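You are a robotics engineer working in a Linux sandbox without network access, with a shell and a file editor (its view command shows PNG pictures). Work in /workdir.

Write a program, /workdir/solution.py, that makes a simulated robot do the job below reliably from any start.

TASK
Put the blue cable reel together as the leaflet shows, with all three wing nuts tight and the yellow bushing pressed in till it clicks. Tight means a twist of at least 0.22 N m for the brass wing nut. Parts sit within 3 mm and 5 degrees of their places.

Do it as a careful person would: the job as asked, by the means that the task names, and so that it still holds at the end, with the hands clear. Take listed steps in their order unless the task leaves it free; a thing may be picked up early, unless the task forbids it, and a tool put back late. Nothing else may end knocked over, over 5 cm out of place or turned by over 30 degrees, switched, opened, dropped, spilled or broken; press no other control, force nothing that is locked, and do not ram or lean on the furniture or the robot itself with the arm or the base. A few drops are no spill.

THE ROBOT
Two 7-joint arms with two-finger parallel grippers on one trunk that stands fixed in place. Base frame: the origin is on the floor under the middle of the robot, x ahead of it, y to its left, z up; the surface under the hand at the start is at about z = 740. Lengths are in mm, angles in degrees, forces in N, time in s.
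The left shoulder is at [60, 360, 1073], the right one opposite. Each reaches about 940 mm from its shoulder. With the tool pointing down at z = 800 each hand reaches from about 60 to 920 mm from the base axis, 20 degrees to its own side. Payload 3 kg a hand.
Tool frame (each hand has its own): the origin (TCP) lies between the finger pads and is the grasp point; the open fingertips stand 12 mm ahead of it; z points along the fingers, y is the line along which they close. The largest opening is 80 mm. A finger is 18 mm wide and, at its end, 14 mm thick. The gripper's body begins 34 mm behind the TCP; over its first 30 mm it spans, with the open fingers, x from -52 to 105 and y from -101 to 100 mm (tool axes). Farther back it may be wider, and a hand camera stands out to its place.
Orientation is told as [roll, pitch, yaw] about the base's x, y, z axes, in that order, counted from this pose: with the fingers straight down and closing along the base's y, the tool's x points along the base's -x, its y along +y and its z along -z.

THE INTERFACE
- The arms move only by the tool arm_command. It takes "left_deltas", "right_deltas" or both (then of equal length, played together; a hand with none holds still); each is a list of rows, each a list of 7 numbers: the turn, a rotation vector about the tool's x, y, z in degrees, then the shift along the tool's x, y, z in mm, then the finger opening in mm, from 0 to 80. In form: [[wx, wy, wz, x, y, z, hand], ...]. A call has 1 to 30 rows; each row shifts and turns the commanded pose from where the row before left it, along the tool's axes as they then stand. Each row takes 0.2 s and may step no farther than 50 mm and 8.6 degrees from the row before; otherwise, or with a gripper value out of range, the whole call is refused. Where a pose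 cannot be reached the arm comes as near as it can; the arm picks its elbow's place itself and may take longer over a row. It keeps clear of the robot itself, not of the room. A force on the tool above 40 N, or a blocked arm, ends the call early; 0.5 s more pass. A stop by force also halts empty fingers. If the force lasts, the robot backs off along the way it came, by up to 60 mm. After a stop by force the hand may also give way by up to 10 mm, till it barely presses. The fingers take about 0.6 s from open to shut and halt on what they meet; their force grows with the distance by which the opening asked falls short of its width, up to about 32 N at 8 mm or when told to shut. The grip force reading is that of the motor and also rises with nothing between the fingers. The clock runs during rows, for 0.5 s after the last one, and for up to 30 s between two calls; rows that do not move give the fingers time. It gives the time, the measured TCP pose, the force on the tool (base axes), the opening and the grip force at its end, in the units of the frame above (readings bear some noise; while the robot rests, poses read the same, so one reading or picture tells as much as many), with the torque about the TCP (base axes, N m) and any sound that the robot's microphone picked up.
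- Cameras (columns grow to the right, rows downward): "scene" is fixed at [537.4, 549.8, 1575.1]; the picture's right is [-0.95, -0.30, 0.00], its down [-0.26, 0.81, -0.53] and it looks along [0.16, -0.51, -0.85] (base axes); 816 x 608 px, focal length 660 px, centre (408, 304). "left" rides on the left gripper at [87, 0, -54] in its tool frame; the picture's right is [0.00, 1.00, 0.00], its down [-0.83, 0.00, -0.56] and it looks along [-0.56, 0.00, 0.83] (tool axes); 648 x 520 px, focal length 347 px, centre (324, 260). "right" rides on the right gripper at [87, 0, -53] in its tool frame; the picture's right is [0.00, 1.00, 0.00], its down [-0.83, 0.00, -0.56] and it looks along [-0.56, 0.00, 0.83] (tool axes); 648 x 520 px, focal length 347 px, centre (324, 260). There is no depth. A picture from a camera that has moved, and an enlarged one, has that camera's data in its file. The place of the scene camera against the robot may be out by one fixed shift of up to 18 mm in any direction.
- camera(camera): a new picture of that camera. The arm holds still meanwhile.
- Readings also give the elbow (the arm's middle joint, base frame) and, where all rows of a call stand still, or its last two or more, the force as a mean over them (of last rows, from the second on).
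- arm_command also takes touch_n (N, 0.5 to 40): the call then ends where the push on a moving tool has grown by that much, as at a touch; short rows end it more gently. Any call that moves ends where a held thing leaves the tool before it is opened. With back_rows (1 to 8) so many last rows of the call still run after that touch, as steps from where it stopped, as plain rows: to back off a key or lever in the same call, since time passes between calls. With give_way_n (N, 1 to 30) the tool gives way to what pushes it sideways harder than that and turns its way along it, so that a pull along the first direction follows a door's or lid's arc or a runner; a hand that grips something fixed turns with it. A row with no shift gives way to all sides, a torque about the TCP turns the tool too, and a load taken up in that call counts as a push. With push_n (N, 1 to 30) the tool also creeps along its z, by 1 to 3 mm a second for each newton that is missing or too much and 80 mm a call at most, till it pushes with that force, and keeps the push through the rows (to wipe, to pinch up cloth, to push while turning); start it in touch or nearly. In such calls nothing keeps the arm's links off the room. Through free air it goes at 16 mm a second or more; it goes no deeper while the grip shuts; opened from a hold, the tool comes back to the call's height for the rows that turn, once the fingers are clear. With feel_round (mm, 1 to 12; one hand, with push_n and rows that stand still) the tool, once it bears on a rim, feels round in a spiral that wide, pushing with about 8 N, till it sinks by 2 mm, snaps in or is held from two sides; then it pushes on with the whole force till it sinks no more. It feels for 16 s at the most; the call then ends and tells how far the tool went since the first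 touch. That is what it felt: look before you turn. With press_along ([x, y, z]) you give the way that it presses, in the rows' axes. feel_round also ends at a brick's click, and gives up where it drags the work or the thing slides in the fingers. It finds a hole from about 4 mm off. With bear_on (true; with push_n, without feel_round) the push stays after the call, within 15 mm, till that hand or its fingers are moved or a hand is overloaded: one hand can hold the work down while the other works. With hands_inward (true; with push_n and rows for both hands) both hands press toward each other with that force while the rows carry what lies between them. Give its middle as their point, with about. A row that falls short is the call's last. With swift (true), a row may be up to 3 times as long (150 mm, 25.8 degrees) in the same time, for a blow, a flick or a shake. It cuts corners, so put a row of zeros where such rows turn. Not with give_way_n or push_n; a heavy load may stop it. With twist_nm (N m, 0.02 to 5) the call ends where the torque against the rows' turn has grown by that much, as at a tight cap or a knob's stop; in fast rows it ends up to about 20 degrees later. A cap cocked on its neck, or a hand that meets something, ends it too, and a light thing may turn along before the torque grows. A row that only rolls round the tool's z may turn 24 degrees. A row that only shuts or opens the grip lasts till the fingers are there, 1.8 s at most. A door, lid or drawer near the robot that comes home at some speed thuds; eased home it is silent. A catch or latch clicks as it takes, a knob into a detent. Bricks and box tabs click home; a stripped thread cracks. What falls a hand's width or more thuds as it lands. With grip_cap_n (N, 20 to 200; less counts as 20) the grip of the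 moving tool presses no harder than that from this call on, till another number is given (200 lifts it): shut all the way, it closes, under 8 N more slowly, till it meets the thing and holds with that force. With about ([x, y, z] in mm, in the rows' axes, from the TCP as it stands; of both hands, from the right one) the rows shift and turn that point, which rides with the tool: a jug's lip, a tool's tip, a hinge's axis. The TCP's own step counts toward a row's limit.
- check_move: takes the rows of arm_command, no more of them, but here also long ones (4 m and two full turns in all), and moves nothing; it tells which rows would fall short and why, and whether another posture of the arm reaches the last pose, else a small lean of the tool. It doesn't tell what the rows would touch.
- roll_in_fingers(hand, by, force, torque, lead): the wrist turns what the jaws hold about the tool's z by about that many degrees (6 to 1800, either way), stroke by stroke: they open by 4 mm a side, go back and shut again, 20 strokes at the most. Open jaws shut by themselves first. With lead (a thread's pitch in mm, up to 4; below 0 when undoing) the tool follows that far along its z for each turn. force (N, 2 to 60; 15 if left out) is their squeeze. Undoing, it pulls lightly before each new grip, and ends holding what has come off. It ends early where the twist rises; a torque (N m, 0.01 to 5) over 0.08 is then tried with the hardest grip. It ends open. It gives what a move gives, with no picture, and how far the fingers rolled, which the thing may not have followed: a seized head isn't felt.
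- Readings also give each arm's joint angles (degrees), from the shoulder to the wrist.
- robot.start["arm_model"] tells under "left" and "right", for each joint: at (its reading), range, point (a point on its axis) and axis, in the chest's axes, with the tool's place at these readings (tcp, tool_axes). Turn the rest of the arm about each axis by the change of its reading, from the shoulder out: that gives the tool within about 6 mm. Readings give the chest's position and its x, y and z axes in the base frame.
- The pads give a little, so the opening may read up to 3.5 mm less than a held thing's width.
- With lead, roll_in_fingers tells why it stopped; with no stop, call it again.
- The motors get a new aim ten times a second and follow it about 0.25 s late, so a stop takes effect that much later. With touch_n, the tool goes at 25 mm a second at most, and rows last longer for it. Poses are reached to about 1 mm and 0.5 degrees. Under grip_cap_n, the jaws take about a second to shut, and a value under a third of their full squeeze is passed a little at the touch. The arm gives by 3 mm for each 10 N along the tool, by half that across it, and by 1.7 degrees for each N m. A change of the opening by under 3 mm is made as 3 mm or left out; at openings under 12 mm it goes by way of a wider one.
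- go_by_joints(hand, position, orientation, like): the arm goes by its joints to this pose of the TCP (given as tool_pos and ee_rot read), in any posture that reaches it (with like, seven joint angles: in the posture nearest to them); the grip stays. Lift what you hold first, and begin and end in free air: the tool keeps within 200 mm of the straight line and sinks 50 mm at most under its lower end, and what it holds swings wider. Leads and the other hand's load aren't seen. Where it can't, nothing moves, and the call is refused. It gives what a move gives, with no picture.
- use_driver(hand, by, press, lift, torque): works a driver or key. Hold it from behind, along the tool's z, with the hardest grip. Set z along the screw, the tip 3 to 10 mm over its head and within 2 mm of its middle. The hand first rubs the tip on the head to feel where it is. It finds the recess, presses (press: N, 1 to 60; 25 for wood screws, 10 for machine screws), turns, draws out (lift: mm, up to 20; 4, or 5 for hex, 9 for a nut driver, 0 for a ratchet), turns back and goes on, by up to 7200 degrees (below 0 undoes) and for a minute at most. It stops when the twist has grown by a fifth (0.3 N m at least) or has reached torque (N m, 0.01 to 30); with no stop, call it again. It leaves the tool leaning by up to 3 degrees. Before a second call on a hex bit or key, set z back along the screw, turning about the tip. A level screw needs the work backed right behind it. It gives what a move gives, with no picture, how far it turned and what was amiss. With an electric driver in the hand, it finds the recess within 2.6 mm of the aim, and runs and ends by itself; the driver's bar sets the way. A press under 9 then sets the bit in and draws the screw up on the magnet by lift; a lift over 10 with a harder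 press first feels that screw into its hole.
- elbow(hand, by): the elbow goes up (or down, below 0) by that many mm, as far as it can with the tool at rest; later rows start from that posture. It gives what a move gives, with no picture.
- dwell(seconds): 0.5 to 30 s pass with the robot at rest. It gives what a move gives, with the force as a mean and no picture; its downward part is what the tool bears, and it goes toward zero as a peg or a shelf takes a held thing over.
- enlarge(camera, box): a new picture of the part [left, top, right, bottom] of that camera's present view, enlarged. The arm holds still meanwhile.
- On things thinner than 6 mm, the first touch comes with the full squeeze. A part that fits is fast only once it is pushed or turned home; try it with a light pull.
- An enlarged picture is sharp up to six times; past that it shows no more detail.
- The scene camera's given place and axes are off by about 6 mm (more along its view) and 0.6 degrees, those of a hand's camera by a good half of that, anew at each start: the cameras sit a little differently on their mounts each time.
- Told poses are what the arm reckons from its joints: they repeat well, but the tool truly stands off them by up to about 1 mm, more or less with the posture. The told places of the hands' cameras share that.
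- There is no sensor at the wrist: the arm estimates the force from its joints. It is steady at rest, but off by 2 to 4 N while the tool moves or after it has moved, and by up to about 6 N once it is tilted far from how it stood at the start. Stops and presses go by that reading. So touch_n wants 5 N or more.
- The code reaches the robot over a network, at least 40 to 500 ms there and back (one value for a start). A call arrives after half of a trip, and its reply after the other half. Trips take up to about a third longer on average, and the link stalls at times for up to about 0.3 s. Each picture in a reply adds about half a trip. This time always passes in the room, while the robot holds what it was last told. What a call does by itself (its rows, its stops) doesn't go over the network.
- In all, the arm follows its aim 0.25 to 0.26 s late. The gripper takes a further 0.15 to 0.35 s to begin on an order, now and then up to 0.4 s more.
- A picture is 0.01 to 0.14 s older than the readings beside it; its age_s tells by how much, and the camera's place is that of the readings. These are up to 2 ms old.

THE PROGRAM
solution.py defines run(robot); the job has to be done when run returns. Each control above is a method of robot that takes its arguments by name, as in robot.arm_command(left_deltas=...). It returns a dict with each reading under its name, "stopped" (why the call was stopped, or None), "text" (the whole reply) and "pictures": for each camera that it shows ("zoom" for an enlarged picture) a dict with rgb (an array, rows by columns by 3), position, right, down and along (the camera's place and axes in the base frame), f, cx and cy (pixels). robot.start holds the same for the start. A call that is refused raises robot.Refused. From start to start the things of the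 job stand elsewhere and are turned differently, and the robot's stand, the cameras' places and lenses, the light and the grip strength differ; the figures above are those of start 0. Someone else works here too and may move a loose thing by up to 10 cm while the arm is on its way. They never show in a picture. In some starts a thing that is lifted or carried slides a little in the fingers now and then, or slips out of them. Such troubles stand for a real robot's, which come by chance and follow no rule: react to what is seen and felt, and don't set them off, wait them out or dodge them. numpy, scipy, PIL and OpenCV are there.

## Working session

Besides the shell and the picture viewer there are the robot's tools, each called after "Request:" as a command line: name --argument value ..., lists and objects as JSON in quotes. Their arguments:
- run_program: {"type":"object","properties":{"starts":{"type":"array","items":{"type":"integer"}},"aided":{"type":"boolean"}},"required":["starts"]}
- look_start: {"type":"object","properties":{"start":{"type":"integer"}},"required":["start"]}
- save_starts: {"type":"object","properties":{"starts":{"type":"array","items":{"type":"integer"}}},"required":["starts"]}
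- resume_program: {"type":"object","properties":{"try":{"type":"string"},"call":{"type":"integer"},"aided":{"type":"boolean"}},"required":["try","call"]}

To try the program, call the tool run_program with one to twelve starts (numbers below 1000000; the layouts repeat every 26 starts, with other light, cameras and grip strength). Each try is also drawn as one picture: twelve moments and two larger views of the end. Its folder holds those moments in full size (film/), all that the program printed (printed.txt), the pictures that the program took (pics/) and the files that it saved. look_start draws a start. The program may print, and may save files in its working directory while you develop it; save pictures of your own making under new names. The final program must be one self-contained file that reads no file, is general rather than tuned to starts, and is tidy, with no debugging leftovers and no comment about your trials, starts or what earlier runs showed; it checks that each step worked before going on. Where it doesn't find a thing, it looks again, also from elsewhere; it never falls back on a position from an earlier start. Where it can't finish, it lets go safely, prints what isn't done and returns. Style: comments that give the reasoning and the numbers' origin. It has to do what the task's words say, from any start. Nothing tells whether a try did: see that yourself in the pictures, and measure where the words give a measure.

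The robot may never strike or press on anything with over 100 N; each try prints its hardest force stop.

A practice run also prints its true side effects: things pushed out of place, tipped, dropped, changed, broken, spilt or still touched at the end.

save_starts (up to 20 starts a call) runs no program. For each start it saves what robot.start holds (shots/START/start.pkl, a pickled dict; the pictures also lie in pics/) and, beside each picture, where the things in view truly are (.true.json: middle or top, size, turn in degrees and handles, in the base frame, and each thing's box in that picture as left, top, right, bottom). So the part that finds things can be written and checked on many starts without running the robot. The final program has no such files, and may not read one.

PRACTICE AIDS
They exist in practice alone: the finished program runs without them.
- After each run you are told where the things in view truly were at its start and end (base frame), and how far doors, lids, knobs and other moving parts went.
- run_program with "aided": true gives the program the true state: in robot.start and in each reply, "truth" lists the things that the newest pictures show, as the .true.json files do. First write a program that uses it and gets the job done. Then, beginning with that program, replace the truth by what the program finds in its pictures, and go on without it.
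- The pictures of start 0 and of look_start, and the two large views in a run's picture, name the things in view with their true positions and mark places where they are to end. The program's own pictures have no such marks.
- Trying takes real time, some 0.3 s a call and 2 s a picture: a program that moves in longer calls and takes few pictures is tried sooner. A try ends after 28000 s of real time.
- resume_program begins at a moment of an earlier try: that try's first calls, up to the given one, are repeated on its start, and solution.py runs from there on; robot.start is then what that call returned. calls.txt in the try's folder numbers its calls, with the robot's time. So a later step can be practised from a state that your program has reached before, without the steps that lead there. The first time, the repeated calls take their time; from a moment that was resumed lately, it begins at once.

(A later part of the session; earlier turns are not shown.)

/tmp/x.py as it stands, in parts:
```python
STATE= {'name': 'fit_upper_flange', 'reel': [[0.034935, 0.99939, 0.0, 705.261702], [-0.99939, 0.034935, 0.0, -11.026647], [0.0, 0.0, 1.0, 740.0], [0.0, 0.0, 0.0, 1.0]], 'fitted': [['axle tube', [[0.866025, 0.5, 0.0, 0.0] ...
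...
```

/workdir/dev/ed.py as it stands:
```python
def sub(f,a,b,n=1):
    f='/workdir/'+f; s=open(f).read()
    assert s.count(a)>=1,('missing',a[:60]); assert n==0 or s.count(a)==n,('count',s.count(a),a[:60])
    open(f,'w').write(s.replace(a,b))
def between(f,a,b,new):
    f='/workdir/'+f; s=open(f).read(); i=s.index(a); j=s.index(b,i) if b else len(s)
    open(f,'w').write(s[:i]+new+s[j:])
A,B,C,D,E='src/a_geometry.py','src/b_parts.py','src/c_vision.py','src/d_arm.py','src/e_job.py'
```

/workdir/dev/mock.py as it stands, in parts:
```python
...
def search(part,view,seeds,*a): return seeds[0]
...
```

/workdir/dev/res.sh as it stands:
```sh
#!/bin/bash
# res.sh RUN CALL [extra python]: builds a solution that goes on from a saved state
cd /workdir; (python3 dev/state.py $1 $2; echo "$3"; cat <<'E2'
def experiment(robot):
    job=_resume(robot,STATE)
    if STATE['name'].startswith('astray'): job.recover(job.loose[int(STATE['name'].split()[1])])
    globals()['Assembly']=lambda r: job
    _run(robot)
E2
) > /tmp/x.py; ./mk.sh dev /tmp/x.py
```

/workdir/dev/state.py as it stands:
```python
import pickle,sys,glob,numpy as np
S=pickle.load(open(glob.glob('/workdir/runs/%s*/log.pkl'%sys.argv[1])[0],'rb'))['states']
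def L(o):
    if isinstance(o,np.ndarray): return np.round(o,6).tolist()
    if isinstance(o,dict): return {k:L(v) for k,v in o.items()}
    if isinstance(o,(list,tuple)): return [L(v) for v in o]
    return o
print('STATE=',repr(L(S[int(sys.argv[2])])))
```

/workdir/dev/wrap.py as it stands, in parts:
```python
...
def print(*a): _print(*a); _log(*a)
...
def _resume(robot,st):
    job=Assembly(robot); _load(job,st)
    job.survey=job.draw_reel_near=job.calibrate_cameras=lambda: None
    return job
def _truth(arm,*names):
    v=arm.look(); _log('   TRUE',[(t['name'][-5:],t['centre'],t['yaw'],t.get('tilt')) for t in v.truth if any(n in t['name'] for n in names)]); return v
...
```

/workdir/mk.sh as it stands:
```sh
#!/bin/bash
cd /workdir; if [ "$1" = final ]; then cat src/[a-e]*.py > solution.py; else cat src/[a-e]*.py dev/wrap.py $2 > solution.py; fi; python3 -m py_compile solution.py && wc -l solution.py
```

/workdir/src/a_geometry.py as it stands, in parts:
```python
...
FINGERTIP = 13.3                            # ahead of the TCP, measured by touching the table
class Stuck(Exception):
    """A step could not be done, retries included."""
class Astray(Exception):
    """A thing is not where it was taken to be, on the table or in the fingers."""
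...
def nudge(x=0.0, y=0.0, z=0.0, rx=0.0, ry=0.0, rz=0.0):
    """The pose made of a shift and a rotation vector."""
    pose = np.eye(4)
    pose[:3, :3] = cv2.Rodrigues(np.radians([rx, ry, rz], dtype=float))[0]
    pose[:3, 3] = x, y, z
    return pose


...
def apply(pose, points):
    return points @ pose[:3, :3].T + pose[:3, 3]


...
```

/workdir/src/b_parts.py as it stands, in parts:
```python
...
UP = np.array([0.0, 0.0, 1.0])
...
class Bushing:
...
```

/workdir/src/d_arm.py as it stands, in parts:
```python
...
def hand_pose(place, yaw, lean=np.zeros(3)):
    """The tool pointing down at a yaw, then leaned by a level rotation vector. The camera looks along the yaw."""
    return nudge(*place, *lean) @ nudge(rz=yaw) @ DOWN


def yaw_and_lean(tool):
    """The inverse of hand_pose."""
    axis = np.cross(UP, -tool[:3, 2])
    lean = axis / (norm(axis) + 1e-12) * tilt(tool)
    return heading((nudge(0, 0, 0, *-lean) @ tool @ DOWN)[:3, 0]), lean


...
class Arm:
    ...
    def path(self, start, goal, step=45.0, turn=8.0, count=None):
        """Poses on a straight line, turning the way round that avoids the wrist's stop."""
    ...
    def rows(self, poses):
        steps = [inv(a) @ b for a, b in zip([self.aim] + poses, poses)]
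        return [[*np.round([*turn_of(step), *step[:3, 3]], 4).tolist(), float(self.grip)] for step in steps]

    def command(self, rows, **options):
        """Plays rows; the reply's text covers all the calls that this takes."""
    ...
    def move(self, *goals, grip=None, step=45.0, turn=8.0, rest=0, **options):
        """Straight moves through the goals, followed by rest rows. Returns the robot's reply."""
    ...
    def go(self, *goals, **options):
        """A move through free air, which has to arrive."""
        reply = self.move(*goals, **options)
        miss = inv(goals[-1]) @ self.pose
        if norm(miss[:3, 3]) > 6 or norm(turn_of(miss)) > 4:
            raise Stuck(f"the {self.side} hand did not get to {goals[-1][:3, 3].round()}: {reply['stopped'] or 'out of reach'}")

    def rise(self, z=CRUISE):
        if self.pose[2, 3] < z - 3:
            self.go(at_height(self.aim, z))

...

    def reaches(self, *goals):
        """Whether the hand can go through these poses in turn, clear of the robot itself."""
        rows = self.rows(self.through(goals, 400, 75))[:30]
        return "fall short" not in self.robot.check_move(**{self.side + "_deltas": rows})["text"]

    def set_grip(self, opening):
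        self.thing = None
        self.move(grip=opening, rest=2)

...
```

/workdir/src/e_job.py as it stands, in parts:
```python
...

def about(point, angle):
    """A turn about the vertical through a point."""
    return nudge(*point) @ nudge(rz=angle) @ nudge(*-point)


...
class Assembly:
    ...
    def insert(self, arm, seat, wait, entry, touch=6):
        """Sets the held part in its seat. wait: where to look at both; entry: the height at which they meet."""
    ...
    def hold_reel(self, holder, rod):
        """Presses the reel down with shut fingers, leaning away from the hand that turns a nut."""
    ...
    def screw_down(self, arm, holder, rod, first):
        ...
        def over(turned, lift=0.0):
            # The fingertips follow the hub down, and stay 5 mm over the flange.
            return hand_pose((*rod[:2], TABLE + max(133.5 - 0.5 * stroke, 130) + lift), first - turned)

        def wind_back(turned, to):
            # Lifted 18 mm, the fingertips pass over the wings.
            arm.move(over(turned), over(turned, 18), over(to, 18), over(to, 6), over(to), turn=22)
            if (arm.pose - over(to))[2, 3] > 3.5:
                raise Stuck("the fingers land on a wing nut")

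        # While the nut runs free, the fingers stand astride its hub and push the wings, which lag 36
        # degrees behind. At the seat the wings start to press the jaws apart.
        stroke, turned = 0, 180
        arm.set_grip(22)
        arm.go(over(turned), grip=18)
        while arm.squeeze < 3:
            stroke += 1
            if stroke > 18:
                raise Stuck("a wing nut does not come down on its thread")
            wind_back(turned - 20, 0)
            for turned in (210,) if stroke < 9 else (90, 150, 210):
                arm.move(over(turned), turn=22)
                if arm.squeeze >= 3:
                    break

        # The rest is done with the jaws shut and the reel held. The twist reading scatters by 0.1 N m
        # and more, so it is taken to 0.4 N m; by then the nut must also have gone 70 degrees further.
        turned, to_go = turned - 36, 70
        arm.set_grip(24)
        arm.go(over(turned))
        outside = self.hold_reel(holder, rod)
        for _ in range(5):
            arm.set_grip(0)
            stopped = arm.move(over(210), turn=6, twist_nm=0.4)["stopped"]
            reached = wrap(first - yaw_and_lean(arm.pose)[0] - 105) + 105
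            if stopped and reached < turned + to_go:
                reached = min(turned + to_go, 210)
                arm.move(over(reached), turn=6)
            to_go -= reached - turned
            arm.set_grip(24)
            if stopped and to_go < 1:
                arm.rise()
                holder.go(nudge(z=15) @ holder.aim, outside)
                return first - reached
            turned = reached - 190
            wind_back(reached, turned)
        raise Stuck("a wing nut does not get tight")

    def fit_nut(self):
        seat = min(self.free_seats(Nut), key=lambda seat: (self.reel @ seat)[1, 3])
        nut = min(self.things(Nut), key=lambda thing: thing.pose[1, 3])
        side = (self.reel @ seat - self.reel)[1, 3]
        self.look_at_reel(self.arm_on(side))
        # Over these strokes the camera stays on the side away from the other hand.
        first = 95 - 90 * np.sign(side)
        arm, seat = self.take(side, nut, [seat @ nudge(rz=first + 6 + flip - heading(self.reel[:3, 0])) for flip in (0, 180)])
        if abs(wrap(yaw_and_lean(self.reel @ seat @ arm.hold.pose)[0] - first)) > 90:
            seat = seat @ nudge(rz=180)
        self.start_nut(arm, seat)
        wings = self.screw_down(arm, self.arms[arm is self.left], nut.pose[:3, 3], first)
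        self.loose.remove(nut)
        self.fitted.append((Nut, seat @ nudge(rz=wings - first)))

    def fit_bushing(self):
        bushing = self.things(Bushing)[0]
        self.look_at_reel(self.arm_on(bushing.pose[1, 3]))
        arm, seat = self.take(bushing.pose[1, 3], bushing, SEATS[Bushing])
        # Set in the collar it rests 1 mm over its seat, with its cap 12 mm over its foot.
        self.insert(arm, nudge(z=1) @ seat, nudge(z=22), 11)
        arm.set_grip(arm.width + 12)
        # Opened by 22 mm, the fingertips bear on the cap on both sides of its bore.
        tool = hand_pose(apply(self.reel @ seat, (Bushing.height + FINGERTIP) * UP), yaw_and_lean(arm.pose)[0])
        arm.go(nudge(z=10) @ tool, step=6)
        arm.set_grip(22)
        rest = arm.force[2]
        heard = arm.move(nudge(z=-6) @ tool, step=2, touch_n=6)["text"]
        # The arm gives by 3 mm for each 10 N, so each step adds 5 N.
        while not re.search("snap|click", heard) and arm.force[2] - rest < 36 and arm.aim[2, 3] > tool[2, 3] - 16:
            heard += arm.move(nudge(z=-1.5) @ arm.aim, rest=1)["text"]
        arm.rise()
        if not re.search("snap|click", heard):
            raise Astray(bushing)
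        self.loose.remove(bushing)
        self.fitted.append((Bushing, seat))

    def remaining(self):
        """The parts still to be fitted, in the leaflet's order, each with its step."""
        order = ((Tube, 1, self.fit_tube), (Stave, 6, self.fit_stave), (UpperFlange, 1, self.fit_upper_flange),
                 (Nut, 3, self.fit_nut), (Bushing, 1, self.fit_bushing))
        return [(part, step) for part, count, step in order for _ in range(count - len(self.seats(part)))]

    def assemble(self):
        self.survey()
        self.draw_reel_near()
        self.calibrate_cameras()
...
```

```bash
cd /workdir && cat dev/ed.py && python3 - <<'E'
import sys; sys.path.insert(0,'dev')
from ed import *
s=open('src/e_job.py').read()
a=s.index("        rest = arm.force[2]\n"); b=s.index("    def remaining(self):")
s=s[:a]+'''        heard = arm.move(nudge(z=-6) @ tool, step=2, touch_n=6)["text"]
        # Measured, the arm gives by 0.65 mm a newton, so each step adds 4 N, until the robot's own stop at 40 N.
        for _ in range(14):
            reply = arm.move(nudge(z=-2.5) @ arm.aim, rest=1)
            heard += reply["text"]
            if reply["stopped"] or re.search("snap|click", heard):
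                break
        arm.rise()
        if not re.search("snap|click", heard):
            raise Stuck("the bushing does not click")
        self.loose.remove(bushing)
        self.fitted.append((Bushing, seat))

'''+s[b:]
open('src/e_job.py','w').write(s)
E
dev/res.sh 027 199 ""
```

```text
def sub(f,a,b,n=1):
    f='/workdir/'+f; s=open(f).read()
    assert s.count(a)>=1,('missing',a[:60]); assert n==0 or s.count(a)==n,('count',s.count(a),a[:60])
    open(f,'w').write(s.replace(a,b))
def between(f,a,b,new):
    f='/workdir/'+f; s=open(f).read(); i=s.index(a); j=s.index(b,i) if b else len(s)
    open(f,'w').write(s[:i]+new+s[j:])
A,B,C,D,E='src/a_geometry.py','src/b_parts.py','src/c_vision.py','src/d_arm.py','src/e_job.py'
1546 solution.py
```

Request:
resume_program --try "027_start4" --call 420 --aided true

```text
start 4: the program ran to its end; ended at 797 s after 2 calls; force stops 1, the hardest at 50 N; side effects: none; picture: runs/028_start4/film.png
truly, at the start (base frame, mm): lower reel flange middle [724.0, 18.0, 801.0], turned -106.0 degrees; barrel stave middle [723.0, 373.0, 795.0], turned -88.0 degrees; barrel stave middle [786.0, 376.0, 795.0], turned -88.0 degrees; barrel stave middle [849.0, 378.0, 795.0], turned -88.0 degrees; barrel stave middle [728.0, 269.0, 795.0], turned -88.0 degrees; barrel stave middle [791.0, 272.0, 795.0], turned -88.0 degrees; barrel stave middle [854.0, 274.0, 795.0], turned -88.0 degrees; axle tube middle [596.0, 207.0, 785.0], turned -86.0 degrees; upper reel flange middle [783.0, -286.0, 755.0], turned -89.0 degrees; axle bushing middle [594.0, -177.0, 751.0], turned -65.0 degrees; brass wing nut middle [645.0, 218.0, 749.0], turned -120.0 degrees; brass wing nut middle [638.0, 282.0,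 749.0], turned -72.0 degrees; brass wing nut middle [622.0, -308.0, 749.0], turned -111.0 degrees
truly, at the end (base frame, mm): lower reel flange middle [713.0, -33.0, 801.0], turned 157.0 degrees; barrel stave middle [672.0, 20.0, 795.0], turned 39.0 degrees; barrel stave middle [738.0, 30.0, 795.0], turned -21.0 degrees; barrel stave middle [755.0, -86.0, 795.0], turned -142.0 degrees; barrel stave middle [688.0, -95.0, 795.0], turned 158.0 degrees; barrel stave middle [647.0, -42.0, 795.0], turned 98.0 degrees; axle tube middle [713.0, -33.0, 802.0], turned 163.0 degrees; upper reel flange middle [714.0, -33.0, 851.0], turned -83.0 degrees; brass wing nut middle [647.0, 218.0, 749.0], turned -79.0 degrees; brass wing nut middle [638.0, 282.0, 749.0], turned -72.0 degrees; brass wing nut middle [720.0, -87.0, 860.0], turned -104.0 degrees; leaflet middle [1042.0, -77.0, 873.0], turned -97.0 degrees; stave comb middle [792.0, 324.0, 752.0], turned -87.0 degrees
Stopped: the left hand did not get to [ 480.  400. 1000.]: out of reach. Not fitted: bushing.
in experiment
    _run(robot)
    ~~~~^^^^^^^
  File "solution.py", line 1445, in run
    arm.park()
    ~~~~~~~~^^
  File "solution.py", line 779, in park
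    self.travel(hand_pose((480, 400 * self.outward, 1000), 0))
    ~~~~~~~~~~~^^^^^^^^^^^^^^^^^^^^^^^^^^^^^^^^^^^^^^^^^^^^^^^
  File "solution.py", line 720, in travel
    self.go(at_height(goal, max(z, goal[2, 3])), grip=grip, rest=1)
    ~~~~~~~^^^^^^^^^^^^^^^^^^^^^^^^^^^^^^^^^^^^^^^^^^^^^^^^^^^^^^^^
  File "solution.py", line 709, in go
    raise Stuck(f"the {self.side} hand did not get to {goals[-1][:3, 3].round()}: {reply['stopped'] or 'out of reach'}")
<run_path>.Stuck: the left hand did not get to [ 480.  400. 1000.]: out of reach
```

```bash
cd /workdir && (python3 dev/state.py 026 221; cat <<'E2'
def experiment(robot):
    job=_resume(robot,STATE)
    job.fit_bushing()
    _truth(job.right,'bushing','upper')
E2
) > /tmp/x.py; ./mk.sh dev /tmp/x.py
```

```text
1544 solution.py
```

Request:
resume_program --try "026_start4" --call 221 --aided true

```text
start 4: the program ran to its end; ended at 418 s after 29 calls; force stops 0; side effects: none; picture: runs/029_start4/film.png
truly, at the start (base frame, mm): lower reel flange middle [724.0, 18.0, 801.0], turned -106.0 degrees; barrel stave middle [723.0, 373.0, 795.0], turned -88.0 degrees; barrel stave middle [786.0, 376.0, 795.0], turned -88.0 degrees; barrel stave middle [849.0, 378.0, 795.0], turned -88.0 degrees; barrel stave middle [728.0, 269.0, 795.0], turned -88.0 degrees; barrel stave middle [791.0, 272.0, 795.0], turned -88.0 degrees; barrel stave middle [854.0, 274.0, 795.0], turned -88.0 degrees; axle tube middle [596.0, 207.0, 785.0], turned -86.0 degrees; upper reel flange middle [783.0, -286.0, 755.0], turned -89.0 degrees; axle bushing middle [594.0, -177.0, 751.0], turned -65.0 degrees; brass wing nut middle [645.0, 218.0, 749.0], turned -120.0 degrees; brass wing nut middle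 [638.0, 282.0, 749.0], turned -72.0 degrees; brass wing nut middle [622.0, -308.0, 749.0], turned -111.0 degrees
truly, at the end (base frame, mm): lower reel flange middle [707.0, -12.0, 801.0], turned 152.0 degrees; barrel stave middle [670.0, 45.0, 795.0], turned 34.0 degrees; barrel stave middle [737.0, 48.0, 795.0], turned -27.0 degrees; barrel stave middle [639.0, -15.0, 795.0], turned 93.0 degrees; upper reel flange middle [707.0, -11.0, 851.0], turned -88.0 degrees; axle bushing middle [707.0, -11.0, 866.0], turned -62.0 degrees; brass wing nut middle [645.0, 218.0, 749.0], turned -120.0 degrees; brass wing nut middle [638.0, 282.0, 749.0], turned -72.0 degrees; brass wing nut middle [622.0, -308.0, 749.0], turned -111.0 degrees; leaflet middle [1042.0, -77.0, 873.0], turned -97.0 degrees; stave comb middle [792.0, 324.0, 752.0], turned -87.0 degrees
```

```bash
cd /workdir && tail -22 runs/029_start4/log.txt | cut -c1-200
```

```text
11 r carry<bring [705.2 -10.5 903.7] y61.8 l0.3 f [-0.2  1.1  0.3] m-0.26 w 40.3 g 42.8 q7 -15 t397 r17 
12 r bring<insert [705.4 -10.9 904.8] y61.9 l0.3 f [0.9 0.9 0.3] m-0.21 w 40.3 g 43.8 q7 -16 t398 r18 
    fit see_held<bring bushing [13] 0.29 [705.4 -10.9 878.6] y1.9 t0.3 ERR [ 0.4  1.1 -0.4] y0.0 truetilt 0 inhand [-0.   0.1 26.2] [-0. -0. -0.]
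    fit see_held<bring bushing [13] 0.96 [703.9 -10.7 879. ] y1.9 t0.3 ERR [-1.1  1.4 -0. ] y0.0 truetilt 0 inhand [ 0.5  1.6 25.8] [-0.2  0.2 -0. ]
    fit see_reel<bring upper flange [13] 0.70 [705.3 -10.6 836. ] y32.0 t0.0 ERR [-1.7  0.4  0.5] y-0.0 truetilt 0 
14 r lower<insert [706.2 -10.7 904.7] y61.9 l0.3 f [0.4 0.6 1.2] m-0.02 w 40.3 g 43.0 q7 -16 t399 r20 
15 r lower<insert [706.7 -11.3 896.5] y61.9 l0.3 f [2.5 1.  2.5] m-0.18 w 40.3 g 42.8 q7 -15 t401 r22 
16 r lower<insert [707.2 -11.3 882.8] y61.9 l0.3 f [0.6 0.7 3.4] m0.06 w 40.3 g 42.4 q7 -15 t402 r27 stopped in row 6 (right hand): touch; the commanded pose now lies on the row's line, as far along a
17 r fit_bushing<g [707.2 -11.3 882.8] y61.9 l0.3 f [0.6 0.7 3.1] m0.05 w 52.2 g 0.1 q7 -15 t404 r30 
18 r fit_bushing<g [704.6 -11.  899.4] y61.9 l0.3 f [0.6 4.8 0.1] m-0.11 w 52.2 g 0.1 q7 -15 t405 r31 
19 r fit_bushing<g [704.6 -10.9 899.7] y61.8 l0.3 f [0.4 3.2 0.2] m-0.14 w 22.3 g 0.0 q7 -15 t407 r32 
20 r fit_bushing<g [705.  -10.6 891.1] y61.9 l0.3 f [0.9 0.6 3.5] m0.02 w 22.3 g 0.1 q7 -15 t409 r35 stopped in row 6 (right hand): touch; the commanded pose now lies on the row's line, as far along a
21 r fit_bushing<g [705.3 -10.3 891. ] y61.8 l0.3 f [-0.2  0.1  8.5] m0.02 w 22.3 g 0.1 q7 -15 t410 r39 
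22 r fit_bushing<g [705.5 -10.1 890.9] y61.8 l0.3 f [-1.1 -0.5 12. ] m0.02 w 22.3 g 0.1 q7 -15 t411 r44 
23 r fit_bushing<g [705.5 -10.2 890.5] y61.8 l0.4 f [-0.5 -0.3 15. ] m0.02 w 22.3 g 0.0 q7 -15 t412 r48 
24 r fit_bushing<g [705.7 -10.2 890.5] y61.9 l0.5 f [-2.1  0.  20.1] m0.02 w 22.3 g 0.1 q7 -15 t413 r53 
25 r fit_bushing<g [705.9 -10.  890.4] y61.8 l0.4 f [-3.5 -2.  24. ] m-0.03 w 22.3 g 0.2 q7 -15 t414 r57 
26 r fit_bushing<g [706.4  -9.9 890.3] y61.8 l0.6 f [-4.9 -1.4 28.8] m-0.03 w 22.3 g 0.1 q7 -15 t415 r61 
27 r fit_bushing<g [706.1  -9.9 889.6] y61.8 l0.3 f [-4.3 -2.1 30.7] m0.04 w 22.3 g 0.1 q7 -15 t416 r65 heard: snap
28 r fit_bushing<g [705.5 -10.8 928.8] y61.8 l0.1 f [0.6 0.9 0.3] m-0.08 w 22.3 g 0.2 q7 -16 t417 r68 
== STATE 28 fit_bushing
   TRUE [('lange', [707.0, -11.0, 851.0], -88.0, 0), ('shing', [707.0, -11.0, 866.0], -62.0, 0)]
```

```bash
cd /workdir && awk 'NR>=8 && NR<=67' runs/027_start4/log.txt | cut -c1-250 | sed 's/; the commanded.*//' | awk 'NR<=16 || NR>=38'; echo; awk 'NR>=116 && NR<=137' runs/027_start4/log.txt | cut -c1-250| sed 's/; the commanded.*//'; echo; awk 'NR>=184 && NR<=204' runs/027_start4/log.txt | cut -c1-250| sed 's/; the commanded.*//'
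```

```text
8 r grip<take [ 621.3 -306.1  755.7] y68.6 l0.2 f [-1.3  1.7  3.3] m-0.06 w 29.9 g 0.0 q7 -31 t389 r339 
9 r grip<take [ 621.2 -306.2  755.8] y68.6 l0.4 f [-1.5  1.   2.5] m-0.03 w 13.6 g 43.1 q7 -31 t390 r340 
10 r grip<take [ 621.  -306.3  760.9] y68.5 l0.4 f [-0.9  1.3 -1.7] m-0.16 w 13.6 g 43.1 q7 -31 t391 r341 
12 r carry<bring [706.9 -65.  892.5] y-169.0 l0.6 f [0.4 0.1 2. ] m0.00 w 13.6 g 43.2 q7 -141 t401 r350 
13 r bring<start_nut [706.1 -64.7 893.2] y-169.1 l0.4 f [0.5 0.5 3.4] m-0.06 w 13.6 g 42.7 q7 -140 t402 r351 
    fit see_held<bring wing nut [14] 0.43 [706.3 -63.9 877.5] y-169.9 t0.2 ERR [-0.7  0.1 -0. ] y-1.9 truetilt 0 inhand [ 0.5 -0.7 15.7] [0.  0.  0.8]
    fit see_held<bring wing nut [14] 0.41 [716.5 -62.3 883.9] y-171.2 t17.2 ERR [6.8 1.2 6. ] y-3.2 truetilt 0 inhand [10.8 -0.4  9.2] [0.2 1.3 2. ]
    fit see_reel<bring upper flange [14] 0.78 [705.  -10.1 835.6] y32.0 t0.0 ERR [-2.   0.9  0.1] y-0.0 truetilt 0 
    fit locate<start_nut tie rod [14] 1.00 [707.2 -64.9 740. ] y-169.0 t0.0  
15 r lower<start_nut [706.6 -65.6 893.1] y-168.2 l0.4 f [-0.5  2.7  1.6] m-0.24 w 13.6 g 43.4 q7 -141 t403 r354 
16 r lower<start_nut [706.7 -65.  881. ] y-168.2 l0.4 f [0.4 1.  2.1] m0.02 w 13.6 g 42.7 q7 -141 t405 r355 
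17 r lower<start_nut [706.4 -65.9 872.6] y-168.2 l0.4 f [0.3 0.3 2. ] m-0.12 w 13.6 g 43.0 q7 -141 t407 r359 stopped in row 4 (right hand): touch
18 r start_nut<fit_nut [706.4 -64.5 872.2] y11.6 l0.5 f [ 1.1 -1.3  2.2] m0.01 w 13.6 g 43.7 q7 26 t412 r381 
19 r screw_down<fit_nut [706.2 -63.3 871.2] y12.0 l0.5 f [1.2 2.4 1.3] m-0.08 w 21.8 g 0.1 q7 26 t414 r384 
20 r screw_down<fit_nut [706.1 -64.5 873.2] y5.2 l0.2 f [1.9 1.  0.3] m0.02 w 17.7 g 0.0 q7 32 t415 r385 
21 r wind_back<screw_down [706.1 -64.6 872.3] y-174.8 l0.2 f [0.3 1.5 2. ] m-0.09 w 17.7 g 0.1 q7 -135 t418 r386 
43 r screw_down<fit_nut [706.3 -65.6 869.8] y34.8 l0.4 f [-1.   1.2  0. ] m-0.03 w 18.0 g 0.9 q7 4 t475 r491 
44 r screw_down<fit_nut [706.3 -65.5 870. ] y-25.2 l0.1 f [-0.8  1.3  0.6] m-0.01 w 18.0 g 0.9 q7 59 t477 r495 
45 r wind_back<screw_down [706.2 -65.  870.1] y-174.8 l0.1 f [0.3 1.  2.1] m0.09 w 17.7 g 0.1 q7 -136 t480 r497 
46 r screw_down<fit_nut [706.1 -65.2 870. ] y95.0 l0.2 f [1.8 0.7 2.5] m-0.07 w 18.0 g 0.4 q7 -51 t482 r501 
47 r screw_down<fit_nut [706.4 -65.4 870.1] y34.7 l0.2 f [1.3 0.7 0.3] m0.03 w 18.0 g 1.0 q7 4 t483 r505 
48 r screw_down<fit_nut [706.8 -65.5 869.9] y-25.0 l0.2 f [-0.8  1.6  1.8] m0.08 w 18.3 g 1.7 q7 59 t484 r509 
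49 r wind_back<screw_down [705.7 -65.1 870.1] y-174.7 l0.1 f [-0.2  3.   2.7] m-0.05 w 17.7 g 0.0 q7 -136 t487 r513 
50 r screw_down<fit_nut [706.  -65.3 869.7] y95.7 l0.3 f [2.2 0.3 0.2] m0.12 w 17.1 g 10.9 q7 -52 t489 r518 
51 r screw_down<fit_nut [706.  -65.2 869.7] y95.2 l0.3 f [2.  1.  0.2] m-0.13 w 23.8 g 0.0 q7 -51 t491 r521 
   TRUE [('lange', [706.0, -11.0, 851.0], -89.0, 0), ('g nut', [645.0, 218.0, 749.0], -120.0, 0), ('g nut', [638.0, 282.0, 749.0], -72.0, 0), ('g nut', [706.0, -65.0, 860.0], -47.0, 0)]
53 r screw_down<fit_nut [706.1 -65.5 870.5] y131.0 l0.1 f [1.3 2.2 1.9] m-0.07 w 23.8 g 0.0 q7 -85 t493 r523 
55 l hold_reel<screw_down [704.8 145.6 974.3] y-89.9 l37.9 f [ 1.3 -0.6  0.4] m0.20 w 0.0 g 30.1 q7 -109 t496 r525 
56 l hold_reel<screw_down [705.2  86.1 876.7] y-89.8 l37.9 f [ 1.1 -0.2  0.9] m0.14 w 0.0 g 29.9 q7 -113 t498 r526 
57 l hold_reel<screw_down [705.4  86.1 866.3] y-89.8 l38.0 f [ 2.  -0.3  1.8] m0.03 w 0.0 g 29.5 q7 -114 t500 r529 stopped in row 6 (left hand): touch
58 l hold_reel<screw_down [705.5  86.1 866.2] y-89.9 l38.1 f [-0.6  0.3  9.6] m0.02 w 0.0 g 29.4 q7 -114 t501 r535 
59 r screw_down<fit_nut [706.  -64.9 871.6] y131.2 l0.3 f [2.2 3.5 4.4] m-0.05 w 4.9 g 42.9 q7 -85 t503 r542 
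60 r screw_down<fit_nut [705.8 -64.9 871.5] y96.5 l0.3 f [2.9 1.8 1.3] m0.20 w 4.9 g 42.7 q7 -53 t505 r557 stopped in row 7 (right hand): the torque grew by the amount asked
61 r screw_down<fit_nut [706.1 -64.9 871.3] y61.4 l0.1 f [ 0.9 -1.8  4.5] m0.29 w 5.2 g 42.6 q7 -21 t507 r568 
62 r screw_down<fit_nut [705.9 -65.  871.5] y61.6 l0.2 f [1.1 0.  0.6] m0.02 w 24.1 g 0.0 q7 -21 t509 r578 
   TRUE [('lange', [706.0, -11.0, 851.0], -90.0, 0), ('g nut', [645.0, 218.0, 749.0], -120.0, 0), ('g nut', [638.0, 282.0, 749.0], -72.0, 0), ('g nut', [706.0, -65.0, 860.0], -112.0, 0)]
64 r screw_down<fit_nut [706.6 -65.6 929.4] y61.0 l0.2 f [ 1.3  0.3 -0.3] m-0.07 w 24.1 g 0.0 q7 -22 t511 r585 
65 l screw_down<fit_nut [704.2 145.  970.3] y-90.2 l38.0 f [ 1.2 -1.1  0.4] m0.07 w 0.0 g 29.9 q7 -110 t512 r587 
== STATE 65 fit_nut

112 l screw_down<fit_nut [657.8  14.6 870.2] y-84.9 l0.1 f [0.8 1.1 0.1] m0.20 w 18.0 g 1.0 q7 -53 t621 r724 
113 l screw_down<fit_nut [657.7  14.3 870.3] y-145.2 l0.1 f [-0.8  0.6 -0.1] m0.16 w 18.0 g 0.7 q7 -109 t622 r728 
114 l screw_down<fit_nut [657.4  14.4 870.3] y154.6 l0.2 f [-2.7  0.4  0. ] m0.16 w 18.3 g 3.1 q7 -163 t623 r731 
115 l screw_down<fit_nut [657.4  14.4 870.3] y155.4 l0.2 f [0.3 1.1 0.4] m0.01 w 24.4 g 0.1 q7 -162 t625 r734 
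   TRUE [('lange', [706.0, -12.0, 851.0], -90.0, 0), ('g nut', [658.0, 15.0, 860.0], 13.0, 0), ('g nut', [638.0, 282.0, 749.0], -72.0, 0), ('g nut', [706.0, -66.0, 860.0], -111.0, 0)]
117 l screw_down<fit_nut [657.4  14.3 870.1] y-168.8 l0.1 f [-0.4  0.9  1.1] m0.00 w 24.4 g 0.0 q7 -129 t627 r736 
119 r hold_reel<screw_down [ 759.6 -157.4  973.9] y109.9 l38.1 f [-1.2  3.4  2.4] m-0.19 w 0.0 g 32.8 q7 -102 t631 r738 
120 r hold_reel<screw_down [ 739.3 -101.6  877. ] y109.8 l38.1 f [-0.2  3.3  2.2] m-0.04 w 0.0 g 32.8 q7 -103 t632 r739 
121 r hold_reel<screw_down [ 739.6 -102.   865.8] y109.8 l38.0 f [0.3 6.  4.2] m0.00 w 0.0 g 33.2 q7 -103 t634 r744 stopped in row 6 (right hand): touch
122 r hold_reel<screw_down [ 739.6 -102.   865.7] y109.9 l38.1 f [-1.9  5.5 10.1] m0.02 w 0.0 g 32.9 q7 -103 t636 r756 
123 l screw_down<fit_nut [657.3  14.5 870.5] y-169.0 l0.1 f [-1.2  1.2  1.1] m0.03 w 13.6 g 42.9 q7 -130 t637 r768 
124 l screw_down<fit_nut [657.9  15.  871.9] y155.5 l0.2 f [0.7 4.3 3.6] m0.23 w 4.9 g 43.4 q7 -162 t639 r792 
125 l screw_down<fit_nut [657.7  15.  872.1] y155.7 l0.2 f [0.9 0.4 1. ] m0.05 w 23.8 g 0.0 q7 -162 t641 r811 
   TRUE [('lange', [706.0, -11.0, 851.0], -90.0, 0), ('g nut', [658.0, 15.0, 860.0], -18.0, 0), ('g nut', [638.0, 282.0, 749.0], -72.0, 0), ('g nut', [706.0, -66.0, 860.0], -111.0, 0)]
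127 l wind_back<screw_down [657.6  13.8 869.1] y-14.5 l0.3 f [-0.3  0.1  2.1] m0.01 w 23.8 g 0.0 q7 11 t645 r843 
128 l screw_down<fit_nut [657.4  14.  869.3] y-14.5 l0.3 f [ 0.5 -0.5  0.8] m0.08 w 13.6 g 43.1 q7 11 t646 r856 
129 l screw_down<fit_nut [657.7  14.3 869.3] y-75.6 l0.1 f [0.2 0.2 0.7] m0.11 w 12.8 g 43.5 q7 -43 t650 r889 stopped in row 12 (left hand): the torque grew by the amount asked
130 l screw_down<fit_nut [657.5  14.3 869.7] y-75.6 l0.1 f [-0.7  0.7  0.8] m0.07 w 23.8 g 0.0 q7 -43 t651 r903 
   TRUE [('lange', [706.0, -12.0, 851.0], -90.0, 0), ('g nut', [658.0, 14.0, 860.0], -51.0, 0), ('g nut', [638.0, 282.0, 749.0], -72.0, 0), ('g nut', [706.0, -66.0, 860.0], -111.0, 0)]
132 l screw_down<fit_nut [657.2  13.9 930.5] y-75.6 l0.1 f [0.2 0.1 0.3] m-0.06 w 23.8 g 0.1 q7 -43 t652 r916 
133 r screw_down<fit_nut [ 759.6 -158.8  971.2] y109.8 l38.0 f [0.  4.4 0.2] m0.07 w 0.0 g 33.6 q7 -102 t654 r920 
== STATE 133 fit_nut

179 l wind_back<screw_down [751.3  14.5 869.1] y5.2 l0.4 f [0.6 1.  1.4] m0.10 w 17.7 g 0.0 q7 30 t758 r1079 
180 l screw_down<fit_nut [751.   14.4 869.8] y-85.0 l0.1 f [1.1 1.6 1.7] m0.06 w 18.0 g 1.4 q7 -53 t760 r1083 
181 l screw_down<fit_nut [751.2  14.4 869.9] y-145.0 l0.2 f [-0.5  1.4  2. ] m0.03 w 18.0 g 1.2 q7 -110 t761 r1087 
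182 l screw_down<fit_nut [751.2  14.2 870.1] y155.0 l0.2 f [0.8 0.2 0.8] m0.07 w 18.0 g 1.6 q7 -166 t762 r1091 
183 l wind_back<screw_down [751.3  14.5 870.6] y5.0 l0.3 f [0.5 1.7 1.1] m0.10 w 17.7 g 0.0 q7 30 t765 r1095 
184 l screw_down<fit_nut [751.3  14.3 869.9] y-84.6 l0.2 f [-0.8  1.   1.2] m0.16 w 15.9 g 5.6 q7 -52 t768 r1100 
185 l screw_down<fit_nut [751.3  14.3 869.9] y-84.6 l0.2 f [-0.3  0.8  0.9] m0.05 w 24.1 g 0.1 q7 -52 t769 r1103 
   TRUE [('lange', [701.0, -1.0, 851.0], -105.0, 0), ('g nut', [661.0, 36.0, 860.0], -65.0, 0), ('g nut', [752.0, 14.0, 860.0], -50.0, 0), ('g nut', [687.0, -54.0, 860.0], -126.0, 0)]
187 l screw_down<fit_nut [751.2  14.3 870.4] y-48.8 l0.2 f [0.3 0.9 1.3] m0.05 w 24.1 g 0.2 q7 -19 t771 r1105 
189 r hold_reel<screw_down [ 678.3 -164.9  974.8] y80.2 l38.1 f [ 0.6  3.1 -0.2] m-0.07 w 0.0 g 33.1 q7 -98 t774 r1107 
190 r hold_reel<screw_down [ 688.5 -107.1  877.4] y80.1 l38.1 f [-0.9  3.   1.6] m-0.34 w 0.0 g 33.6 q7 -99 t776 r1108 
191 r hold_reel<screw_down [ 689.2 -107.3  865.8] y80.1 l38.1 f [0.5 2.4 1.7] m-0.22 w 0.0 g 32.8 q7 -100 t778 r1112 stopped in row 7 (right hand): touch
192 r hold_reel<screw_down [ 689.2 -107.2  865.8] y80.2 l38.1 f [-1.7  2.3  9.9] m-0.20 w 0.0 g 32.7 q7 -100 t779 r1125 
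193 l screw_down<fit_nut [751.   14.8 871.7] y-49.1 l0.2 f [0.5 0.8 3.6] m-0.01 w 4.9 g 42.8 q7 -19 t781 r1142 
194 l screw_down<fit_nut [751.3  15.  871.6] y-71.2 l0.3 f [ 0.7 -0.9  2.3] m0.22 w 4.9 g 43.1 q7 -40 t783 r1170 stopped in row 5 (left hand): the torque grew by the amount asked
195 l screw_down<fit_nut [752.5  14.7 871.7] y-118.4 l0.2 f [ 2.1 -0.7  4.7] m0.61 w 5.2 g 43.1 q7 -84 t785 r1199 
196 l screw_down<fit_nut [751.4  14.1 869.7] y-119.2 l0.2 f [ 1.2 -0.1  1.3] m-0.03 w 24.4 g 0.0 q7 -85 t787 r1217 
   TRUE [('lange', [702.0, -1.0, 851.0], -105.0, 0), ('g nut', [662.0, 36.0, 860.0], -65.0, 0), ('g nut', [752.0, 14.0, 860.0], -109.0, 0), ('g nut', [688.0, -54.0, 860.0], -126.0, 0)]
198 l screw_down<fit_nut [751.1  14.3 929.2] y-119.2 l0.2 f [0.4 0.6 0.9] m-0.04 w 24.4 g 0.1 q7 -86 t788 r1231 
199 r screw_down<fit_nut [ 679.  -166.4  970.3] y80.0 l38.1 f [-1.   4.1 -1. ] m-0.43 w 0.0 g 33.1 q7 -98 t789 r1236 
== STATE 199 fit_nut
```

```bash
cd /workdir && python3 - <<'E'
import sys; sys.path.insert(0,'dev')
from ed import *
between(E,"        stroke, turned = 0, 180\n","    def fit_nut(self):",'''        stroke, turned = 0, 180
        arm.set_grip(22)
        arm.go(over(turned), grip=18)
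        while arm.squeeze < 3:
            stroke += 1
            if stroke > 18:
                raise Stuck("a wing nut does not come down on its thread")
            wind_back(turned - 20, 0)
            # Near the seat the strokes are cut short, or the whole reel would turn along.
            for turned in range(210 if stroke < 10 else 60, 211, 30):
                arm.move(over(turned), turn=22)
                if arm.squeeze >= 3:
                    break

        # The rest is done with the reel held and the jaws shut on the wings, just over the hub: first
        # 90 degrees (0.27 N m), then on until the twist reads 0.45 N m, as that reading errs by up to 0.2.
        turned, to_go = turned - 38, 90
        arm.set_grip(24)
        arm.go(over(turned, 2.5))
        outside = self.hold_reel(holder, rod)
        for _ in range(22 - stroke):
            arm.set_grip(0)
            goal, twist = (min(turned + to_go, 210), 0.8) if to_go > 0 else (210, 0.45)
            tight = arm.move(over(goal, 2.5), turn=6, twist_nm=twist)["stopped"]
            arm.set_grip(24)
            if tight:
                wings = yaw_and_lean(arm.pose)[0]
                arm.rise()
                holder.go(nudge(z=15) @ holder.aim, outside)
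                return wings
            turned, to_go = goal, to_go - (goal - turned)
            if turned > 190:
                turned -= 180
                wind_back(goal, turned, 2.5)
        raise Stuck("a wing nut does not get tight")

''')
sub(E,'''        def wind_back(turned, to):
            # Lifted 18 mm, the fingertips pass over the wings.
            arm.move(over(turned), over(turned, 18), over(to, 18), over(to, 6), over(to), turn=22)
            if (arm.pose - over(to))[2, 3] > 3.5:''','''        def wind_back(turned, to, lift=0.0):
            # Lifted 18 mm, the fingertips pass over the wings.
            arm.move(over(turned, lift), over(turned, 18), over(to, 18), over(to, 6), over(to, lift), turn=22)
            if (arm.pose - over(to, lift))[2, 3] > 3.5:''')
between(E,'''        # Set in the collar it rests 1 mm''',"    def remaining(self):",'''        # Set in the collar it rests 1 mm over its seat, with its cap 12 mm over its foot.
        self.insert(arm, nudge(z=1) @ seat, nudge(z=22), 11)
        arm.set_grip(arm.width + 12)
        # Opened by 22 mm, the fingertips bear on the cap on both sides of its bore.
        tool = hand_pose(apply(self.reel @ seat, (Bushing.height + FINGERTIP) * UP), yaw_and_lean(arm.pose)[0])
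        # The arm was measured to give by 0.65 mm a newton. Short steps add 4 N each, up to the robot's
        # own stop at 40 N; long ones overrun that stop by up to 12 N, for the stiffest fit of 45 N.
        for step in (2.5, 8, 8):
            arm.go(nudge(z=10) @ tool, step=6)
            arm.set_grip(22)
            reply = arm.move(nudge(z=-6) @ tool, step=2, touch_n=6)
            if abs(arm.pose - tool)[2, 3] > 4:
                arm.rise()
                raise Astray(bushing)
            for _ in range(int(40 / step)):
                if not clicked(reply):
                    reply = arm.press(step)
                    if reply["stopped"]:
                        break
            if clicked(reply):
                self.loose.remove(bushing)
                self.fitted.append((Bushing, seat))
                arm.rise()
                return
        raise Stuck("the bushing does not click")

''')
sub(E,'''def about(point, angle):''','''def clicked(reply):
    return re.search("heard:.*(snap|click)", reply["text"])


def about(point, angle):''')
sub(D,'''    def reaches(self, *goals):''','''    def press(self, depth):
        """Aims that much further down, whatever is in the way."""
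        goal = nudge(z=-depth) @ self.aim
        reply = self.command(self.rows([goal, goal]))
        self.aim = self.pose if reply["stopped"] else goal
        return reply

    def reaches(self, *goals):''')
E
cat dev/x2.py dev/off.py dev/show.py; ls runs/026_start4/pics | head -30; python3 - <<'E'
import pickle
S=pickle.load(open('/workdir/runs/026_start4/log.pkl','rb'))
for v in S['views'][:30]: print(v['n'],v['side'],v['who'],v['tool'][:3,3].round())
print(S['views'][5]['truth'][:3])
E
```

```text
def experiment(robot):
    job=Assembly(robot); job.survey(); job.calibrate_cameras()
    def drop(thing,z,to,at=0.5,turn=0,step=45):
        arm,held,_=job.take(thing,[])
        if z>30: arm.go(nudge(z=z-25)@arm.aim)
        goal=nudge(*(np.array(to)-arm.aim[:2,3]))@arm.aim@nudge(rz=turn)
        ps=arm.path(arm.aim,goal,step,8); rows=arm.rows(ps)
        for r in rows[max(int(len(rows)*at)-2,0):]: r[6]=arm.width+24
        arm.grip=arm.width+24; arm.command(rows); arm.aim=arm.pose
        job.loose.remove(thing)
        vs=job.look_round(arm,np.array(to))
        _log('   TRUE',[(t['name'][-5:],t['centre'],t['yaw'],t.get('tilt')) for t in vs[-1].truth if _NAMES[thing.part.name]==t['name']])
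    st=sorted(job.things(Stave),key=lambda t:(round(t.pose[1,3]/100),t.pose[0,3]))
    _log([t.pose[:2,3] for t in st])
    r=job.reel[:2,3]
    drop(job.things(Bushing)[0],140,(600,-350))
    for n in job.things(Nut): drop(n,130,n.pose[:2,3]+((-20,140) if n.pose[1,3]>0 else (60,-140)),0.5)
    drop(job.things(Tube)[0],130,(600,330),0.6)
    drop(st[0],25,r+(10,95),0.99,-60,20)
    drop(st[1],130,(600,130),0.9,40)
    drop(st[4],130,st[4].pose[:2,3]+(-10,-60),0.5,30,20)
    drop(job.things(UpperFlange)[0],140,r+(60,-150),0.99)
    _save(job,'dropped')
    arm=job.arm_for(nudge(y=1)); arm.park()
    for spot in((590,430),(600,300),(620,150)):
        for lean in(52,70,90):
            out=''
            for h in range(0,360,45):
                for cam in(0,180):
                    T=hand_pose((*spot,822),h+cam,lean*unit(h-90))
                    out+='+' if arm.reaches(hand_pose((*spot,930),h+cam),at_height(T,900),T) else '.'
                out+=' '
            _log('LEAN',spot,lean,out)
import sys,json,glob,pickle,time,os
from PIL import Image
exec(''.join(open(f).read() for f in sorted(glob.glob('/workdir/src/[a-e]*.py'))))
if os.path.exists('/workdir/pics/m.png'): os.remove('/workdir/pics/m.png')
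np.set_printoptions(precision=2,suppress=True,linewidth=200)
PARTS={p.name:p for p in(LowerFlange,UpperFlange,Tube,Stave,Nut,Bushing,Rod,Comb)}
NAMES={LowerFlange:'lower reel flange',UpperFlange:'upper reel flange',Tube:'axle tube',Stave:'barrel stave',Nut:'brass wing nut',Bushing:'axle bushing'}
class FA:
    def __init__(s,side): s.mount=np.eye(4); s.side=side; s.doubt=4
class Run:
    def __init__(s,n,cal=True,start=''):
        s.dir=glob.glob('/workdir/runs/%03d_start%s'%(n,start or '*'))[0]; s.log=pickle.load(open(glob.glob(s.dir+'/**/log.pkl',recursive=True)[0],'rb')); s.meta={m['n']:m for m in s.log['views']}; s.cal=cal; s.files=sorted((f for f in glob.glob(s.dir+'/pics/*.png') if not os.path.basename(f).startswith('000') and 'scene' not in f),key=lambda f:int(os.path.basename(f).split('_')[0])); s.fits=s.log['fits']
    def view(s,n):
        m=s.meta[n]; f=s.files[list(s.meta).index(n)]; d=json.load(open(f[:-4]+'.json')); d['rgb']=np.array(Image.open(f).convert('RGB'))
        a=FA(m['side']); a.pose=m['tool']; a.width=m['opening']
        if s.cal and 'mount_'+m['side'] in s.log: a.mount=s.log['mount_'+m['side']]; a.doubt=.3
        v=View(d,a); v.n=n; v.truth=m['truth']; v.who=m['who']; return v
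def truepose(part,t):
    T=upright(t['centre'],t['foot_top_z'][0],t['yaw']+(90 if part is Stave else 0))
    return T@nudge(x=3.9) if part is Stave else T
def overlay(v,items,S=1.0,others=(),gain=1,box=None):
    im=cv2.resize(np.clip(v.rgb[...,:3]*gain,0,255).astype(np.uint8),None,fx=S,fy=S,interpolation=cv2.INTER_CUBIC)
    for j,(part,pose) in enumerate(items):
        E=v.visible_edges(part,pose,others)
        if not len(E): continue
        T=inv(v.pose)@pose; at=v.project(T,E)[0]; m,n,s=v.match(T,E,2); ok=(norm(m-at,axis=1)<1.2)&(s>2*FAINT)
        for q,o in zip((at+.5)*S-.5,ok): cv2.circle(im,(int(q[0]*16),int(q[1]*16)),16,(0,255,0) if o else (255,0,0),-1,cv2.LINE_AA,4)
    if box: im=im[int(box[1]*S):int(box[3]*S),int(box[0]*S):int(box[2]*S)].copy()
    cv2.putText(im,str(v.n),(4,14),0,0.5,(255,0,255),1)
    return im
def sheet(ims,cols,out='/workdir/pics/m.png'):
    ims=list(ims)
    while len(ims)%cols: ims.append(0*ims[0])
    Image.fromarray(np.vstack([np.hstack(ims[i:i+cols]) for i in range(0,len(ims),cols)])).save(out)
def desc(T): return 'xyz %s yaw %.1f tilt %.1f'%(T[:3,3],heading(T[:3,0]),tilt(T))
exec(open('/workdir/dev/off.py').read())
# show.py run cols view...   overlays the logged fits
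R=Run(int(sys.argv[1].split(':')[0]),start=(sys.argv[1]+':').split(':')[1]); ims=[]
for a in sys.argv[3:]:
    n=int(a); v=R.view(n); fs=[f for f in R.fits if f['views']==[n]]; best={}
    for f in fs:
        if f['part'] not in best or f['share']>best[f['part']]['share']: best[f['part']]=f
    im=None
    for f in best.values():
        im=overlay(v,[(PARTS[f['part']],f['T'])],others=[(PARTS[p],q) for p,q in f['others']]) if im is None else np.where((lambda o:((o==[0,255,0]).all(2)|(o==[255,0,0]).all(2))[...,None])(o:=overlay(v,[(PARTS[f['part']],f['T'])],others=[(PARTS[p],q) for p,q in f['others']])),o,im)
    ims.append(overlay(v,[]) if im is None else im)
sheet(ims,int(sys.argv[2]))
000_left.json
000_left.png
000_right.json
000_right.png
000_scene.json
000_scene.png
002_right.json
002_right.png
004_right.json
004_right.png
008_left.json
008_left.png
011_left.json
011_left.png
014_left.json
014_left.png
018_left.json
018_left.png
028_left.json
028_left.png
032_right.json
032_right.png
035_right.json
035_right.png
037_right.json
037_right.png
040_right.json
040_right.png
044_left.json
044_left.png
2 right look_round<survey [ 600. -230. 1014.]
4 right look_round<survey [ 688. -358. 1015.]
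7 left look_round<survey [ 600.  230. 1016.]
9 left look_round<survey [ 687.  359. 1015.]
11 left look_at_reel<draw_reel_near [685.  15. 975.]
14 left draw_reel_near<assemble [710. -34. 890.]
22 left look_at_reel<draw_reel_near [663. -12. 975.]
25 right look_at_reel<calibrate_cameras [682.  22. 950.]
27 right look_at_reel<calibrate_cameras [665. -29. 976.]
29 right look_at_reel<calibrate_cameras [720. -50. 931.]
31 right look_at_reel<calibrate_cameras [741.  -2. 959.]
34 left look_at_reel<calibrate_cameras [680. -43. 949.]
36 left look_at_reel<calibrate_cameras [671.   7. 974.]
38 left look_at_reel<calibrate_cameras [719.  25. 929.]
40 left look_at_reel<calibrate_cameras [733. -12. 960.]
44 left grip<take [596. 205. 862.]
51 left see_held<bring [704. -12. 861.]
59 left look_at_reel<check_reel [665. -11. 975.]
63 left grip<take [732. 267. 875.]
71 left look_round<find_again [ 659.   53. 1015.]
73 left look_round<find_again [ 748.  182. 1015.]
77 left grip<take [763.  84. 874.]
84 left see_held<bring [770.  53. 857.]
94 left look_at_reel<check_reel [667. -12. 976.]
98 left grip<take [796. 269. 874.]
105 left see_held<bring [753.  64. 857.]
115 left look_at_reel<check_reel [667. -11. 975.]
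119 left grip<take [857. 272. 874.]
126 left see_held<bring [753.  65. 857.]
136 left look_at_reel<check_reel [666. -13. 975.]
[{'name': 'lower reel flange', 'centre': [724.0, 18.0, 801.0], 'size': [240.0, 240.0, 122.0], 'yaw': -106.0, 'tilt': 0, 'foot_top_z': [740.0, 862.0]}, {'name': 'barrel stave', 'centre': [723.0, 373.0, 795.0], 'size': [71.0, 15.0, 95.0], 'yaw': -88.0, 'tilt': 0, 'foot_top_z': [748.0, 843.0]}, {'name': 'barrel stave', 'centre': [786.0, 376.0, 795.0], 'size': [71.0, 15.0, 95.0], 'yaw': -88.0, 'tilt': 0, 'foot_top_z': [748.0, 843.0]}]
```

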